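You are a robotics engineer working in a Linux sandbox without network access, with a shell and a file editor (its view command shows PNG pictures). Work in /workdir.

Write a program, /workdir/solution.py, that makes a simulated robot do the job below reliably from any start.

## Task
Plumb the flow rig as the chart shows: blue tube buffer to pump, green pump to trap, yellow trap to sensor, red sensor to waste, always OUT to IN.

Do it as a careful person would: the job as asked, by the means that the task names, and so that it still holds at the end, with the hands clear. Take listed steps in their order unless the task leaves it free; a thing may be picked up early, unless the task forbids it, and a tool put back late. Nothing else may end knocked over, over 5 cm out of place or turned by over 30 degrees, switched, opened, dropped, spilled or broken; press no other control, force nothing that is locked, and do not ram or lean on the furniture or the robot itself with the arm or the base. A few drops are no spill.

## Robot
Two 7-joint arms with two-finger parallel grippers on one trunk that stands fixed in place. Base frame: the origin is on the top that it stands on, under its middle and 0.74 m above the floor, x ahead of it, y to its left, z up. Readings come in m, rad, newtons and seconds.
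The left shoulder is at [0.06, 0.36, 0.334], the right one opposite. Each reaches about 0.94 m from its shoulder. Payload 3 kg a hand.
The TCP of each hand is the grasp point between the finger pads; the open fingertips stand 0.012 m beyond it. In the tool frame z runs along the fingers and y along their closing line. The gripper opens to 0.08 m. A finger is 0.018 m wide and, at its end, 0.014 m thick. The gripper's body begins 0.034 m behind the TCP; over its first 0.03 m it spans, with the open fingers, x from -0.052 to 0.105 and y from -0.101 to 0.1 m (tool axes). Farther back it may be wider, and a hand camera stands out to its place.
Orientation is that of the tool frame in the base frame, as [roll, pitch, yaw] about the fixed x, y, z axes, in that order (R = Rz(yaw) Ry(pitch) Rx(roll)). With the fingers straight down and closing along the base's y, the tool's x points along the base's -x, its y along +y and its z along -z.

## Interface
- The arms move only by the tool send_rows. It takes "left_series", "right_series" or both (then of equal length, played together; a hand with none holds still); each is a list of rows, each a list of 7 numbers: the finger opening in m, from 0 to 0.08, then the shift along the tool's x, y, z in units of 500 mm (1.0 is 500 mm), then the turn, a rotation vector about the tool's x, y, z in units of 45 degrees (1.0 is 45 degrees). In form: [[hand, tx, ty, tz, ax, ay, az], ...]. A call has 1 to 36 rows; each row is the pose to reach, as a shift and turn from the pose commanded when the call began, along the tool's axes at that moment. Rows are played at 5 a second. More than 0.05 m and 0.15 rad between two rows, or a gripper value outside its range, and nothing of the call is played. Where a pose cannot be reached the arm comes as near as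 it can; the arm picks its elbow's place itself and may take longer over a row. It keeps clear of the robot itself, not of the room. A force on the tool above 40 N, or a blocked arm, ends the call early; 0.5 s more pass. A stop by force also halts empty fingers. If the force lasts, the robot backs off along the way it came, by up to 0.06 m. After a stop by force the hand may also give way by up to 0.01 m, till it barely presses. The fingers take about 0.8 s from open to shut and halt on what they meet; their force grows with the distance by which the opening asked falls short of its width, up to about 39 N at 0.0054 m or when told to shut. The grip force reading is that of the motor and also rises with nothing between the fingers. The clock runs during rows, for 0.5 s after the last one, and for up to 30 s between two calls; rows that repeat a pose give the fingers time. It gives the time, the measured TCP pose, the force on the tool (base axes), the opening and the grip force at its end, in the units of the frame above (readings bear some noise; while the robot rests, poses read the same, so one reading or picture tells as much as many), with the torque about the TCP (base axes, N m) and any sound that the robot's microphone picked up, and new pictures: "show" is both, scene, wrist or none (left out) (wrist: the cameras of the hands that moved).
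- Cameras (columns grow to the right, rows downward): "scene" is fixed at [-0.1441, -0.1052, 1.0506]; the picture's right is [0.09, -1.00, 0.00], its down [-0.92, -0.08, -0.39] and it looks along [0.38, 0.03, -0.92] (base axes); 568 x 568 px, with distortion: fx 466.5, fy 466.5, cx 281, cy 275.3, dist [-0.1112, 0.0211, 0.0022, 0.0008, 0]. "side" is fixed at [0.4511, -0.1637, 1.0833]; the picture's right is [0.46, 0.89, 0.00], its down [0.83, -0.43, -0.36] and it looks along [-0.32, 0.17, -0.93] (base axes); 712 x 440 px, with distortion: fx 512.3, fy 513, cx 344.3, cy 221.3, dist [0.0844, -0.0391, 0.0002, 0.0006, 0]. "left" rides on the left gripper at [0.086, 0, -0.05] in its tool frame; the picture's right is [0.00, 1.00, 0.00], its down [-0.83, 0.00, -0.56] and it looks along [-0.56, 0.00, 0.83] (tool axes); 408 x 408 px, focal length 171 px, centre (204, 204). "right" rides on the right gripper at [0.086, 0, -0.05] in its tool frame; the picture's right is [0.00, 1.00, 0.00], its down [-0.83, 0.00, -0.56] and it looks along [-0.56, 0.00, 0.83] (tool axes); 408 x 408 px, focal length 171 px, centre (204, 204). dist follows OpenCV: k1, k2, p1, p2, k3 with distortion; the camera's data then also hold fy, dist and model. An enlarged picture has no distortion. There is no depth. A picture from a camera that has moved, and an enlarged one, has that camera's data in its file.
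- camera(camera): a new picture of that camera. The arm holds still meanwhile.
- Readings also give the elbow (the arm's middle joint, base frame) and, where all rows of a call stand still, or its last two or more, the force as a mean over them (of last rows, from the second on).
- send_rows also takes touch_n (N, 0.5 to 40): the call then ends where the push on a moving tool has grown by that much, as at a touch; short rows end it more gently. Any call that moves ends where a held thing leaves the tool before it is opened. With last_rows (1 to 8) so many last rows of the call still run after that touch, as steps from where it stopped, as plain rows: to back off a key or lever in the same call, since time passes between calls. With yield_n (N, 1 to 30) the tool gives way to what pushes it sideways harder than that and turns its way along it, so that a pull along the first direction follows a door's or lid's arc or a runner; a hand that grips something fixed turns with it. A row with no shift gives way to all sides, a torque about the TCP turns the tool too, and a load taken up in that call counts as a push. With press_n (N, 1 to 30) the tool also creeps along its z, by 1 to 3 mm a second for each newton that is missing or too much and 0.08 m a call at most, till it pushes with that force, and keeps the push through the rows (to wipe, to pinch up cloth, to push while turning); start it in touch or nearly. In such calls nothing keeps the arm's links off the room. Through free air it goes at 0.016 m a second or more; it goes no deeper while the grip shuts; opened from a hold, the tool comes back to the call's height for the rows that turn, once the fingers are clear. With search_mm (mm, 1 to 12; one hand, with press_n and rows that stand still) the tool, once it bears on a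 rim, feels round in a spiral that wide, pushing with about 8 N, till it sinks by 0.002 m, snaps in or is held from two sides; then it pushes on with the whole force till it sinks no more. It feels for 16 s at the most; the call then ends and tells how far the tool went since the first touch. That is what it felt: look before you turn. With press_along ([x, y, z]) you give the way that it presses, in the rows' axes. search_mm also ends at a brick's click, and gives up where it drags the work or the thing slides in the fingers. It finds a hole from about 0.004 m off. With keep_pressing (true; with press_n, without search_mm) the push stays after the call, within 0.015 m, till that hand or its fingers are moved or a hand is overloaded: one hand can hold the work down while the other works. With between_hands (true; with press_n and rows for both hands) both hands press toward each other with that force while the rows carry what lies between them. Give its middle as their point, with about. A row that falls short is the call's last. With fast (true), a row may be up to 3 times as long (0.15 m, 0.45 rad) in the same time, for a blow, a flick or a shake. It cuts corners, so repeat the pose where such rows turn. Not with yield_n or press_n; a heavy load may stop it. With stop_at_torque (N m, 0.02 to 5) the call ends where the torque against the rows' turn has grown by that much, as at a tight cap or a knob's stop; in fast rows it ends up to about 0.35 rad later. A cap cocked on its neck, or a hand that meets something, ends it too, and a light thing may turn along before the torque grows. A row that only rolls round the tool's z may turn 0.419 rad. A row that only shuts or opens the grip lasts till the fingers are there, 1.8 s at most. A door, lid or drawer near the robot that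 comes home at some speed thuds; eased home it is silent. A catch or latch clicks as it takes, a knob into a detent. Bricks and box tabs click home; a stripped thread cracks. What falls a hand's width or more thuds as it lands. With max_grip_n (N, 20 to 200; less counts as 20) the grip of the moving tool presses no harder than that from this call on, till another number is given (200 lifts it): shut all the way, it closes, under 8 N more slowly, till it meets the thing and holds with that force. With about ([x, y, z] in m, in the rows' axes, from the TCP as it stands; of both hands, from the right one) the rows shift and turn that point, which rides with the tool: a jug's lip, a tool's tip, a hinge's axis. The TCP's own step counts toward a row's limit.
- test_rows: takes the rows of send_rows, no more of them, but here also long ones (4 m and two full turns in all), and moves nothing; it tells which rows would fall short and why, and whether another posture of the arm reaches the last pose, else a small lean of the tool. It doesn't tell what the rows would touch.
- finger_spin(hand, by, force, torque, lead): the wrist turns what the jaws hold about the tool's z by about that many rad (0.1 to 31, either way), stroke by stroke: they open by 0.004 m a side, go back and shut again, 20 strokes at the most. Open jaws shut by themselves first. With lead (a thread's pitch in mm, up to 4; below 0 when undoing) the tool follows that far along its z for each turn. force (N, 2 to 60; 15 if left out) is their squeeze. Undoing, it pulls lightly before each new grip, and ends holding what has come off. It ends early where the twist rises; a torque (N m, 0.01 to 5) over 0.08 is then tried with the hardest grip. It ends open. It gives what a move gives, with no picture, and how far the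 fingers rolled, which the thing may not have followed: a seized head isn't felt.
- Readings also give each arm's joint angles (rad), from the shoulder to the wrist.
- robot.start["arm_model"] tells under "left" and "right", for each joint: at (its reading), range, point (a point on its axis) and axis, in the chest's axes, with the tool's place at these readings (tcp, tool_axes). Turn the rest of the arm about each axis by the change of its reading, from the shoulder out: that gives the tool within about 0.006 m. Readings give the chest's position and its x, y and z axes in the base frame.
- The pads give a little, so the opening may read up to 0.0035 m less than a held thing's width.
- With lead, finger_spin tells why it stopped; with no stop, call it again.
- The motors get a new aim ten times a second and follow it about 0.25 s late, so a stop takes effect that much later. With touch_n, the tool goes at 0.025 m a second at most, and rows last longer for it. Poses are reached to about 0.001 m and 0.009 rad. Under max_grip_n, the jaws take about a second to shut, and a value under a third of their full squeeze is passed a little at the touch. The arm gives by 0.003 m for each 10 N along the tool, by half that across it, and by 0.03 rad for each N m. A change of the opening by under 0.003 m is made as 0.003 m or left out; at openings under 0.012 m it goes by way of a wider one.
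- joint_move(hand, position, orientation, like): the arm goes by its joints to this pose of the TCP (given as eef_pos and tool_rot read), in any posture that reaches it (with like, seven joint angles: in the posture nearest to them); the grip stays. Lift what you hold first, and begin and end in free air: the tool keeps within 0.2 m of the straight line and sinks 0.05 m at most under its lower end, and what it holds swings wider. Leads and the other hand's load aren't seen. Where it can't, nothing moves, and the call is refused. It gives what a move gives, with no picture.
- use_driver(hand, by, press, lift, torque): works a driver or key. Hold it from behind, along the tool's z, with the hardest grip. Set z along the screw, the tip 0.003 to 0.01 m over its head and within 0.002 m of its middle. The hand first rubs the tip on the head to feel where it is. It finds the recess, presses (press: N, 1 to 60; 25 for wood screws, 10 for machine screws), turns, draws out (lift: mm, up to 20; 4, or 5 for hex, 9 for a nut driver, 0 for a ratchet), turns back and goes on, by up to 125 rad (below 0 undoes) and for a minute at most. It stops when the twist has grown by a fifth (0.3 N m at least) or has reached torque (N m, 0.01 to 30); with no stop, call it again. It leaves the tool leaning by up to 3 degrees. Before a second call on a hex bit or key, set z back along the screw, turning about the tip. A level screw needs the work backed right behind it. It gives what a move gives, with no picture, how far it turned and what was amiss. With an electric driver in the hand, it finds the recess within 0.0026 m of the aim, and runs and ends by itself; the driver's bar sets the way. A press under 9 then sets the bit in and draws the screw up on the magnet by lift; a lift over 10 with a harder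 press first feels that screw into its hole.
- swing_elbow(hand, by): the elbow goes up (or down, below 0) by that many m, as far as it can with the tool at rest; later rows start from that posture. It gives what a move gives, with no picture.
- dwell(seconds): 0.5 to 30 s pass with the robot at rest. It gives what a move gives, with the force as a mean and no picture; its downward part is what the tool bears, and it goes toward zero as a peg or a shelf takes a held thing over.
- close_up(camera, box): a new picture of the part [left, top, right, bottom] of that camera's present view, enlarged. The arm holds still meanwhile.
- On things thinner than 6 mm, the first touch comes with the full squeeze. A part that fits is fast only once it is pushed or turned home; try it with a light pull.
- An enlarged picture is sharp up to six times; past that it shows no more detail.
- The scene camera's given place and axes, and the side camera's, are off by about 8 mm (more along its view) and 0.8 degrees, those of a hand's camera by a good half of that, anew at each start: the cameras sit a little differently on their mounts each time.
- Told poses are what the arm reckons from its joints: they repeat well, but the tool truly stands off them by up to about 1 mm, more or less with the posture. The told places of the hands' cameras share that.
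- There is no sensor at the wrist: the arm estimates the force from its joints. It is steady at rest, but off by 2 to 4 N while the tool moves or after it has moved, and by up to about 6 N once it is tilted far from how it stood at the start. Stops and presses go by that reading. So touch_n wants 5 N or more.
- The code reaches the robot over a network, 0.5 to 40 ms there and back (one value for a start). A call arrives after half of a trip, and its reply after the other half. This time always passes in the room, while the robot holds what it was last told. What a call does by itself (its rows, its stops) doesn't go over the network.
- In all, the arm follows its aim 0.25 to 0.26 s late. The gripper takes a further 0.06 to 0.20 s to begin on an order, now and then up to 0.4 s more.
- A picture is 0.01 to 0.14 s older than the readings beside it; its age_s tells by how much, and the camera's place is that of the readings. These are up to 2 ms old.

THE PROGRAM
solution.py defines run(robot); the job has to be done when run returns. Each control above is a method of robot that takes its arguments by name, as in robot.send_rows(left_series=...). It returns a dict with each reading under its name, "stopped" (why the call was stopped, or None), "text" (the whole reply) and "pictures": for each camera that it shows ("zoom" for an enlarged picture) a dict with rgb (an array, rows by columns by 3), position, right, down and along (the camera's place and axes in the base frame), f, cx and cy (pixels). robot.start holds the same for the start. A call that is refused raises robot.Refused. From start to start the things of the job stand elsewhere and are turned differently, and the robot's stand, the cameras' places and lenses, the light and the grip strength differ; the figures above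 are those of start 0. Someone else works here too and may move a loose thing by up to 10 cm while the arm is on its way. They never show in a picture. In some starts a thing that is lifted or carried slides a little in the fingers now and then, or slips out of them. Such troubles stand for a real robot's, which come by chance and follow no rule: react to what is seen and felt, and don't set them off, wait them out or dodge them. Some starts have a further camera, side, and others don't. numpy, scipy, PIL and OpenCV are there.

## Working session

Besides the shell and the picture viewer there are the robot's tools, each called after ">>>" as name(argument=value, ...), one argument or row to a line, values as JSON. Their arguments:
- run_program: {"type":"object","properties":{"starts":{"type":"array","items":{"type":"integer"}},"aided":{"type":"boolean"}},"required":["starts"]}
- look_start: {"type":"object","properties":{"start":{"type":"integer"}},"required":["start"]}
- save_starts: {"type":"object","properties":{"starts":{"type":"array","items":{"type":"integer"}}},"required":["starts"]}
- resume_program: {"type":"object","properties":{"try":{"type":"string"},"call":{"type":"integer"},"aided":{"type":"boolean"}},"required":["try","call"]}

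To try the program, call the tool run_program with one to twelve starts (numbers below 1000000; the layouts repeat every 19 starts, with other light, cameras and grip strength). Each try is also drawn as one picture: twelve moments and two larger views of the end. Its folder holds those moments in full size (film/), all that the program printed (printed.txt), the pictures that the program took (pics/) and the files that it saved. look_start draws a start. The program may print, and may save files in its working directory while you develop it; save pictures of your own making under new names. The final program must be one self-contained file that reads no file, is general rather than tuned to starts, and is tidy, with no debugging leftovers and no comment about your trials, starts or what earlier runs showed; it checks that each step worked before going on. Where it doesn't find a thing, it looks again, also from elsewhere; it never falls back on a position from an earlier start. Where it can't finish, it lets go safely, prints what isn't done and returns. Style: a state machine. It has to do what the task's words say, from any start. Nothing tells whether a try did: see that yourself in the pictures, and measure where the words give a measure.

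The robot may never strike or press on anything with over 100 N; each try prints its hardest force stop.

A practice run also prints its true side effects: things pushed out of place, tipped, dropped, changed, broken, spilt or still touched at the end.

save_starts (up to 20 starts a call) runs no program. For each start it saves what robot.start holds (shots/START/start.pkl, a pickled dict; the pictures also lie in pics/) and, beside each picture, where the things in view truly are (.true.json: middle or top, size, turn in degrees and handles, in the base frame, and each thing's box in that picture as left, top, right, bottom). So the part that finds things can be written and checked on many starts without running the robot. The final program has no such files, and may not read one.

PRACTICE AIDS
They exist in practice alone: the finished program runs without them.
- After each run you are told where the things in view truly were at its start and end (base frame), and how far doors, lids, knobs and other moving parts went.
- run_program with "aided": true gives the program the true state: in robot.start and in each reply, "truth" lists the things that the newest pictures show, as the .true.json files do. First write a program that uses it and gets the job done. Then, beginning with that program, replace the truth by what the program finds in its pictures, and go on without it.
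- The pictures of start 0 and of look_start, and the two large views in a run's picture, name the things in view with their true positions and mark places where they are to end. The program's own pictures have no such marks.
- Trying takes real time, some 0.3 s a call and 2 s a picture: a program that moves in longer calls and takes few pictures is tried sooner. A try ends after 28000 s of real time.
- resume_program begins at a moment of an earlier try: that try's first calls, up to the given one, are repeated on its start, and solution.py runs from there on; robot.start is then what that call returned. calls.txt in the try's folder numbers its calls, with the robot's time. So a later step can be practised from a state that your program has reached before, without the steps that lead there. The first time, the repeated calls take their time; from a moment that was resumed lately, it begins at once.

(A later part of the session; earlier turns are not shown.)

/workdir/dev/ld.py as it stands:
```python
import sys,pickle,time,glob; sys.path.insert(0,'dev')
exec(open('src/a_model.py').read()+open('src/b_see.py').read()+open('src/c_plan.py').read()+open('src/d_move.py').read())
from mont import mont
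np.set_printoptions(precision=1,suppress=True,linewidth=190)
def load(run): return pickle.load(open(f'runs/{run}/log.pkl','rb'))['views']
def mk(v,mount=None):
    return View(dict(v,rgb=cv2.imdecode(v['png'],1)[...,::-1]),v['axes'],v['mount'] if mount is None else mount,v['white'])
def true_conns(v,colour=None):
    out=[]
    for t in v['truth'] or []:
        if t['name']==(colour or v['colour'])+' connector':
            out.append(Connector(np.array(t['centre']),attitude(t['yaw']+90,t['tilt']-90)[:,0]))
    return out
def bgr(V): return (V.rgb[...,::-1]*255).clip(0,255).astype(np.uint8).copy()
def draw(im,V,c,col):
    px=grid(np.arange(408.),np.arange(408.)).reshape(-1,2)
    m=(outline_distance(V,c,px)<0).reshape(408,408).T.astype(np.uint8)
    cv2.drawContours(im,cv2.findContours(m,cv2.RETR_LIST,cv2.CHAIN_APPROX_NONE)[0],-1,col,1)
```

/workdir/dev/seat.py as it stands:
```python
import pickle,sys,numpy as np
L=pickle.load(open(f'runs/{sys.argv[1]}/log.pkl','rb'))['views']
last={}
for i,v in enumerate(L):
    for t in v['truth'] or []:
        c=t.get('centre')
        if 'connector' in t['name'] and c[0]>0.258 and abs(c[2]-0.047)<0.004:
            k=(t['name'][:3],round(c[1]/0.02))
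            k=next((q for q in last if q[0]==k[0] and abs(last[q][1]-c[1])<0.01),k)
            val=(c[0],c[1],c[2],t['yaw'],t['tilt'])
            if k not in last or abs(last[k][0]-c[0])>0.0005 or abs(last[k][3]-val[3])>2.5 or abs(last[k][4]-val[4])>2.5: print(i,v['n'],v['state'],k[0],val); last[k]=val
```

```bash
cd /workdir && python3 dev/g.py 017_start0 39 43 48 68 77 98
```

```text
39 yellow tube in SENSOR IN [0.256 0.172 0.006] 5 0 203
     -0.016 [0.24  0.171 0.016] yaw 5 tilt 26 cost 2.56 intf 0.11 strain 0.0 False
     -0.016 [0.24  0.171 0.016] yaw 5 tilt 30 cost 2.83 intf 0.15 strain 0.0 False
     -0.033 [0.223 0.169 0.015] yaw 6 tilt 13 cost 4.15 intf 0.0 strain 0.0 False
     -0.045 [0.211 0.168 0.015] yaw 5 tilt 13 cost 4.32 intf 0.0 strain 0.0 False
39 yellow tube in SENSOR IN [0.251 0.221 0.006] 5 0 170
     -0.087 [0.165 0.214 0.015] yaw 4 tilt 13 cost 4.96 intf 0.0 strain 0.0 False
     -0.087 [0.165 0.214 0.013] yaw 4 tilt 0 cost 5.01 intf 0.0 strain 0.0 False
43 yellow tube in SENSOR IN [0.194 0.063 0.011] -41 -11 442
     -0.007 [0.189 0.067 0.022] yaw -41 tilt 18 cost 6.36 intf 6.0 strain 0.15 True
     -0.011 [0.186 0.07  0.02 ] yaw -31 tilt 13 cost 6.38 intf 6.0 strain 0.0 True
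     -0.016 [0.182 0.073 0.023] yaw -41 tilt 7 cost 8.25 intf 6.0 strain 0.15 False
     -0.016 [0.182 0.073 0.021] yaw -31 tilt 13 cost 8.25 intf 6.0 strain 0.0 False
     -0.117 [0.108 0.138 0.015] yaw -37 tilt -15 cost 5.57 intf 0.0 strain 0.05 False
     -0.117 [0.108 0.138 0.013] yaw -37 tilt 0 cost 5.68 intf 0.0 strain 0.22 False
48 yellow tube in SENSOR IN [0.211 0.185 0.006] 22 0 241
     -0.007 [0.204 0.183 0.015] yaw 22 tilt 13 cost 6.0 intf 6.0 strain 0.0 True
     -0.007 [0.204 0.183 0.015] yaw 22 tilt 18 cost 6.02 intf 6.0 strain 0.0 True
     -0.011 [0.201 0.181 0.013] yaw 22 tilt 0 cost 7.61 intf 6.0 strain 0.0 False
     -0.007 [0.204 0.183 0.013] yaw 22 tilt 0 cost 7.72 intf 6.0 strain 0.0 False
     -0.033 [0.18  0.174 0.015] yaw 17 tilt 13 cost 10.14 intf 6.0 strain 0.0 False
     -0.033 [0.18  0.174 0.013] yaw 17 tilt 0 cost 10.2 intf 6.0 strain 0.0 False
48 yellow tube in SENSOR IN [0.218 0.108 0.011] 11 -15 463
     -0.007 [0.212 0.107 0.022] yaw 11 tilt 7 cost 6.02 intf 6.0 strain 0.0 True
     -0.007 [0.212 0.107 0.02 ] yaw 11 tilt 13 cost 6.07 intf 6.0 strain 0.0 True
     -0.016 [0.203 0.106 0.024] yaw 11 tilt 7 cost 8.03 intf 6.0 strain 0.0 False
     -0.016 [0.203 0.106 0.022] yaw 11 tilt 0 cost 8.06 intf 6.0 strain 0.0 False
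     -0.123 [0.1   0.091 0.015] yaw 2 tilt -15 cost 5.61 intf 0.0 strain 0.0 False
     -0.123 [0.1   0.091 0.016] yaw 2 tilt -28 cost 5.66 intf 0.0 strain 0.0 False
68 yellow tube in SENSOR IN [0.205 0.183 0.006] 0 0 514
     -0.007 [0.198 0.183 0.015] yaw 0 tilt 13 cost 6.0 intf 6.0 strain 0.0 True
     -0.007 [0.198 0.183 0.015] yaw 0 tilt 18 cost 6.02 intf 6.0 strain 0.0 True
     0.005 [0.21  0.183 0.013] yaw 0 tilt 0 cost 6.52 intf 4.34 strain 0.0 False
     0.005 [0.21  0.183 0.013] yaw -20 tilt 0 cost 7.0 intf 3.95 strain 0.0 False
     -0.075 [0.13  0.185 0.013] yaw -3 tilt 0 cost 4.83 intf 0.0 strain 0.0 False
     -0.075 [0.13  0.185 0.015] yaw -3 tilt -15 cost 4.89 intf 0.0 strain 0.0 False
68 yellow tube in SENSOR IN [0.206 0.133 0.006] -3 0 502
     -0.007 [0.199 0.133 0.015] yaw -3 tilt 13 cost 6.0 intf 6.0 strain 0.0 True
     -0.007 [0.199 0.133 0.015] yaw -3 tilt 18 cost 6.02 intf 6.0 strain 0.0 True
     -0.007 [0.199 0.133 0.013] yaw -3 tilt 0 cost 7.52 intf 6.0 strain 0.0 False
     -0.011 [0.195 0.133 0.013] yaw -3 tilt 0 cost 7.61 intf 6.0 strain 0.0 False
     -0.093 [0.113 0.133 0.013] yaw 3 tilt 0 cost 5.14 intf 0.0 strain 0.04 False
     -0.093 [0.113 0.133 0.015] yaw 3 tilt -15 cost 5.16 intf 0.0 strain 0.0 False
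77 yellow tube in SENSOR IN [ 0.234 -0.038  0.011] -26 -26 189
     -0.011 [ 0.225 -0.034  0.024] yaw -16 tilt 7 cost 6.94 intf 6.0 strain 0.0 True
     -0.007 [ 0.228 -0.035  0.023] yaw -16 tilt 7 cost 7.08 intf 6.0 strain 0.0 True
     -0.016 [ 0.221 -0.032  0.025] yaw -16 tilt 0 cost 8.5 intf 6.0 strain 0.0 False
     -0.016 [ 0.221 -0.032  0.025] yaw -6 tilt 0 cost 8.63 intf 6.0 strain 0.0 False
     -0.069 [0.19  0.004 0.039] yaw -39 tilt 0 cost 5.58 intf 0.0 strain 0.11 False
     -0.069 [0.19  0.004 0.039] yaw -39 tilt -15 cost 5.74 intf 0.0 strain 0.11 False
98 yellow tube in TRAP OUT [0.268 0.138 0.007] 44 -3 107
     -0.093 [0.198 0.078 0.024] yaw 35 tilt 13 cost 5.05 intf 0.0 strain 0.01 False
     -0.081 [0.207 0.084 0.021] yaw 28 tilt 13 cost 5.24 intf 0.0 strain 0.0 False
```

View /workdir/v/a.png

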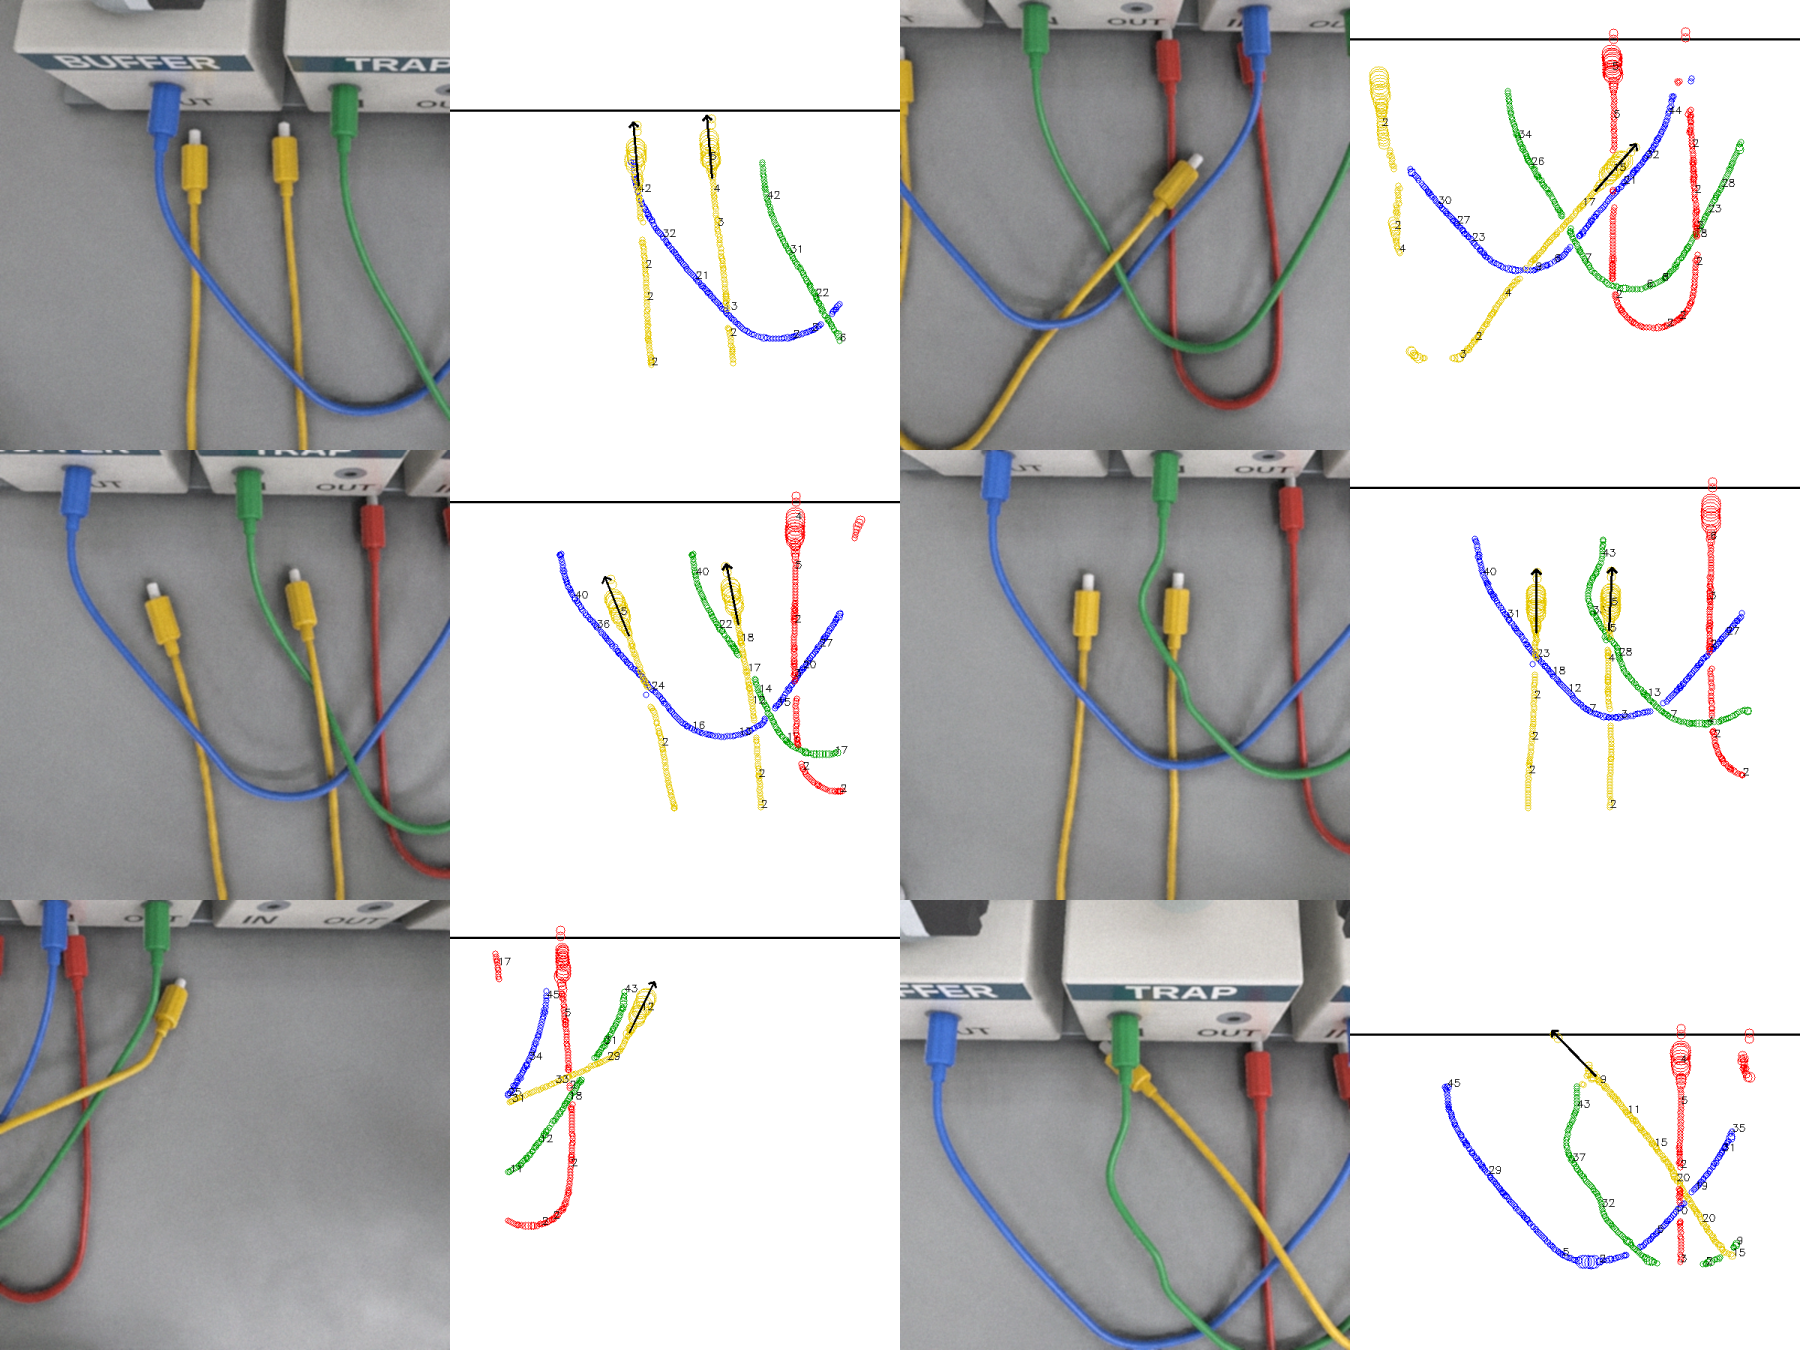

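```bash
cd /workdir && python3 dev/seat.py 017_start0; echo; python3 dev/seat.py 017_start3; cat runs/017_start3/printed.txt; ls runs/017_start3
```

```text
16 70 seek blu (0.269, 0.224, 0.047, -90.0, 90)
22 100 seek blu (0.269, 0.026, 0.047, -90.0, 90)
32 149 seek gre (0.269, 0.138, 0.047, -90.0, 90)
38 183 seek gre (0.269, -0.026, 0.047, -89.0, 92)
43 208 survey gre (0.268, 0.137, 0.046, -87.0, 93)
57 280 seek gre (0.268, 0.139, 0.046, -92.0, 92)
72 355 seek gre (0.268, 0.137, 0.047, -87.0, 90)
87 432 inspect yel (0.269, -0.086, 0.047, -89.0, 92)
113 553 seek yel (0.269, 0.086, 0.047, -90.0, 90)
124 609 seek red (0.269, -0.224, 0.047, -91.0, 90)
135 661 inspect red (0.269, -0.138, 0.047, -90.0, 90)

21 148 seek blu (0.269, 0.273, 0.047, -88.0, 90)
27 178 seek blu (0.269, 0.076, 0.047, -90.0, 91)
33 208 seek gre (0.269, 0.188, 0.047, -90.0, 90)
39 238 seek gre (0.269, 0.024, 0.047, -90.0, 90)
50 299 seek yel (0.269, -0.036, 0.047, -90.0, 91)
65 374 seek blu (0.268, 0.077, 0.046, -94.0, 93)
91 487 seek yel (0.269, 0.136, 0.047, -89.0, 90)
107 573 seek red (0.269, -0.174, 0.047, -90.0, 90)
112 598 survey yel (0.268, -0.037, 0.046, -89.0, 95)
116 618 aim yel (0.267, -0.036, 0.046, -90.0, 93)
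117 626 inspect red (0.268, -0.088, 0.047, -90.0, 88)
carry: stopped in row 7 (right hand): the arm was blocked (arm near the robot's body); the commanded pose is now the measured one
lay_out: stopped in row 1 (right hand): the arm was blocked (arm near the robot's body); the commanded pose is now the measured one
All four tubes are plugged in.
0:svt!L!svtP 1:svtP 2:svtP 3:svtP 4:svtLsvtLsvtLsvtsvtsvsvtLsvtP 5:svtLsvtP 6:svtLvtPI 7:svtLsvtLsvtP
calls.txt
dev.txt
film
film.png
log.pkl
pics
printed.txt
solution.py
```

```bash
cd /workdir && for r in 017_start0 017_start3; do awk '/^INSPECT/{f=1} /^(SEEK|FINISH)/{f=0} f' runs/$r/dev.txt | grep -E 'fit|INSP|view'; done; grep -A8 '^PRESS' runs/017_start3/dev.txt | cut -c1-330 | head -30
```

```text
INSPECT yellow tube in SENSOR IN right
    #432 view 87
      fit blue [-0.2 -0.8 -0. ] 1.0 0.94
      fit green [-0.8 -0.7  0. ] 1.1 0.94
    #435 view 88
      fit green [ 0.4 -0.  -0. ] -0.2 0.0
      fit yellow [ 0.1 -0.4  0. ] -0.0 0.94
      fit blue [ 0.3 -0.4 -0. ] 0.0 0.94
    #438 view 89
      fit green [ 0.4 -0.  -0. ] -0.4 0.0
    #441 view 90
      fit green [ 0.3  0.  -0. ] 0.2 0.0
INSPECT red tube in SENSOR OUT left
    #661 view 135
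      fit red [-0.  0. -0.] -0.4 0.91
      fit red [-0.1 -0.3 -0. ] -0.0 0.93
      fit yellow [-0.4 -0.1 -0. ] -0.3 0.94
    #664 view 136
      fit yellow [0.8 0.1 0. ] 0.2 0.94
      fit green [ 0.9 -0.2  0. ] 0.3 0.93
      fit blue [0.9 0.1 0. ] -0.3 0.94
    #667 view 137
      fit blue [ 0.7 -0.5 -0. ] 1.3 0.93
      fit green [ 0.2 -1.1 -0. ] 2.2 0.93
INSPECT red tube in SENSOR OUT left
    #626 view 117
      fit yellow [-1.4 -0.8 -0. ] 1.7 0.94
      fit red [ 0.1 -0.2 -0. ] -0.0 0.93
      fit red [-0.5  0.  -0. ] -0.5 0.93
    #629 view 118
      fit yellow [-0.  -0.7 -0. ] 1.5 0.94
      fit blue [-0.8  0.5  0. ] -2.0 0.93
      fit green [-0.1 -0.  -0. ] -0.8 0.93
    #632 view 119
      fit blue [-0.  -0.9 -0. ] 1.6 0.94
      fit green [ 0.1 -0.2 -0. ] 0.4 0.94
PRESS blue tube in BUFFER OUT right
    #143 106.5 send r ['press_n'] p [0.262  0.271  0.0551] [-3.6 22.8 16.6] F [-1.3, -0.2, 0.5] w 0.0118 q [ 1.8  0.8 -0.5  2.  -0.2  0.1  1.7] ey -0.086 the right tool went since the first touch: [0.0072, 0.0002, 0.0012] | heard: snap | stops so far: 2 | stopped in row 3 (right hand): it sank and bears again, or is held from tw
    #144 107.7 send r  p [0.2618 0.271  0.0551] [-3.5 23.2 16.3] F [-0.2, 1.8, 1.3] w 0.0227 q [ 1.8  0.8 -0.5  2.  -0.2  0.1  1.7] ey -0.0859 stops so far: 2
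    #145 109.0 send r  p [0.2528 0.2643 0.076 ] [-3.5 23.2 16.3] F [1.3, 0.7, -1.3] w 0.0227 q [ 1.8  0.7 -0.5  2.  -0.2  0.1  1.7] ey -0.0978 stops so far: 2
CHOOSE_PORT blue tube in BUFFER OUT right
SEEK blue tube in PUMP IN right
    #147 111.6 send r  p [ 0.2608 -0.0006  0.2392] [  0.3 -20.2   0.4] F [1.6, 0.7, 1.3] w 0.0798 q [ 1.1 -0.2 -0.2  2.5  0.3  1.   0.8] ey -0.3401 stops so far: 2
    #148 view 21
  target [ 0.1998 -0.0156  0.0063]
--
PRESS blue tube in PUMP IN right
    #170 137.2 send r ['press_n'] p [0.2625 0.0762 0.0556] [ 0.6 15.4 -0.7] F [2.7, 1.2, -0.3] w 0.0116 q [ 1.9  0.5 -0.6  2.5  0.1  0.2  1.3] ey -0.153 the right tool went since the first touch: [0.0086, 0.0, 0.0012] | heard: snap | stops so far: 2 | stopped in row 3 (right hand): it sank and bears again, or is held from two si
    #171 138.3 send r  p [0.2624 0.0762 0.0555] [ 0.6 15.4 -0.7] F [1.8, 0.8, -0.5] w 0.0225 q [ 1.9  0.5 -0.6  2.5  0.1  0.2  1.2] ey -0.153 stops so far: 2
    #172 139.8 send r  p [0.2557 0.0764 0.0789] [ 0.6 15.4 -0.7] F [1.5, 0.4, -0.9] w 0.0225 q [ 2.   0.4 -0.7  2.5  0.   0.3  1.3] ey -0.1719 stops so far: 2
CHOOSE_PORT blue tube in PUMP IN right
SEEK green tube in PUMP OUT right
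    #174 142.0 send r  p [0.25   0.0195 0.2899] [ 0.  -0.1  0.1] F [2.0, 0.6, 1.2] w 0.0797 q [ 2.  -0.5 -0.9  2.5 -0.4  1.   1.4] ey -0.4259 stops so far: 2
    #175 144.1 join r  p [0.25   0.0201 0.2892] [ 0.2  0.2 -0. ] F [0.4, 0.9, 0.5] w 0.0797 q [ 1.2 -0.3 -0.1  2.5 -0.   0.9  1.1] ey -0.382 stops so far: 2
    #177 145.7 send r  p [0.2601 0.0005 0.2411] [  0.1 -20.    0.5] F [0.5, -0.9, 2.7] w 0.0797 q [ 1.2 -0.2 -0.2  2.5  0.3  1.   0.8] ey -0.3451 stops so far: 2
--
PRESS green tube in TRAP IN right
    #200 171.4 send r ['press_n'] p [0.2633 0.1883 0.0561] [ 0.7 23.2 -1. ] F [-1.0, -0.1, -1.1] w 0.0118 q [ 2.   0.7 -0.7  2.1  0.1  0.4  1.4] ey -0.1049 the right tool went since the first touch: [0.008, 0.0003, 0.0014] | heard: snap | stops so far: 2 | stopped in row 3 (right hand): it sank and bears again, or is held from t
    #201 172.6 send r  p [0.2633 0.1883 0.056 ] [ 0.7 23.2 -1. ] F [0.3, 0.9, -1.1] w 0.0228 q [ 2.   0.7 -0.7  2.1  0.1  0.4  1.4] ey -0.1049 stops so far: 2
    #202 174.1 send r  p [0.2535 0.1886 0.0783] [ 0.7 23.2 -1.1] F [0.7, 0.0, -0.7] w 0.0228 q [ 2.   0.7 -0.7  2.2  0.   0.4  1.4] ey -0.119 stops so far: 2
CHOOSE_PORT green tube in TRAP IN right
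SEEK green tube in PUMP OUT right
    #204 176.5 send r  p [0.2492 0.0197 0.2893] [0.  0.3 0.2] F [0.3, 0.9, -0.1] w 0.0799 q [ 2.  -0.5 -0.9  2.5 -0.5  1.   1.5] ey -0.4281 stops so far: 2
    #205 178.6 join r  p [0.2499 0.0199 0.2895] [ 0.1 -0.1  0.1] F [0.4, 1.2, -0.6] w 0.0799 q [ 1.2 -0.3 -0.1  2.5 -0.   0.9  1.1] ey -0.3831 stops so far: 2
    #207 180.1 send r  p [0.2599 0.     0.2413] [ -0.2 -19.7  -0. ] F [-1.3, 0.0, 0.5] w 0.0799 q [ 1.2 -0.2 -0.3  2.5  0.3  1.   0.8] ey -0.345 stops so far: 2
--
```

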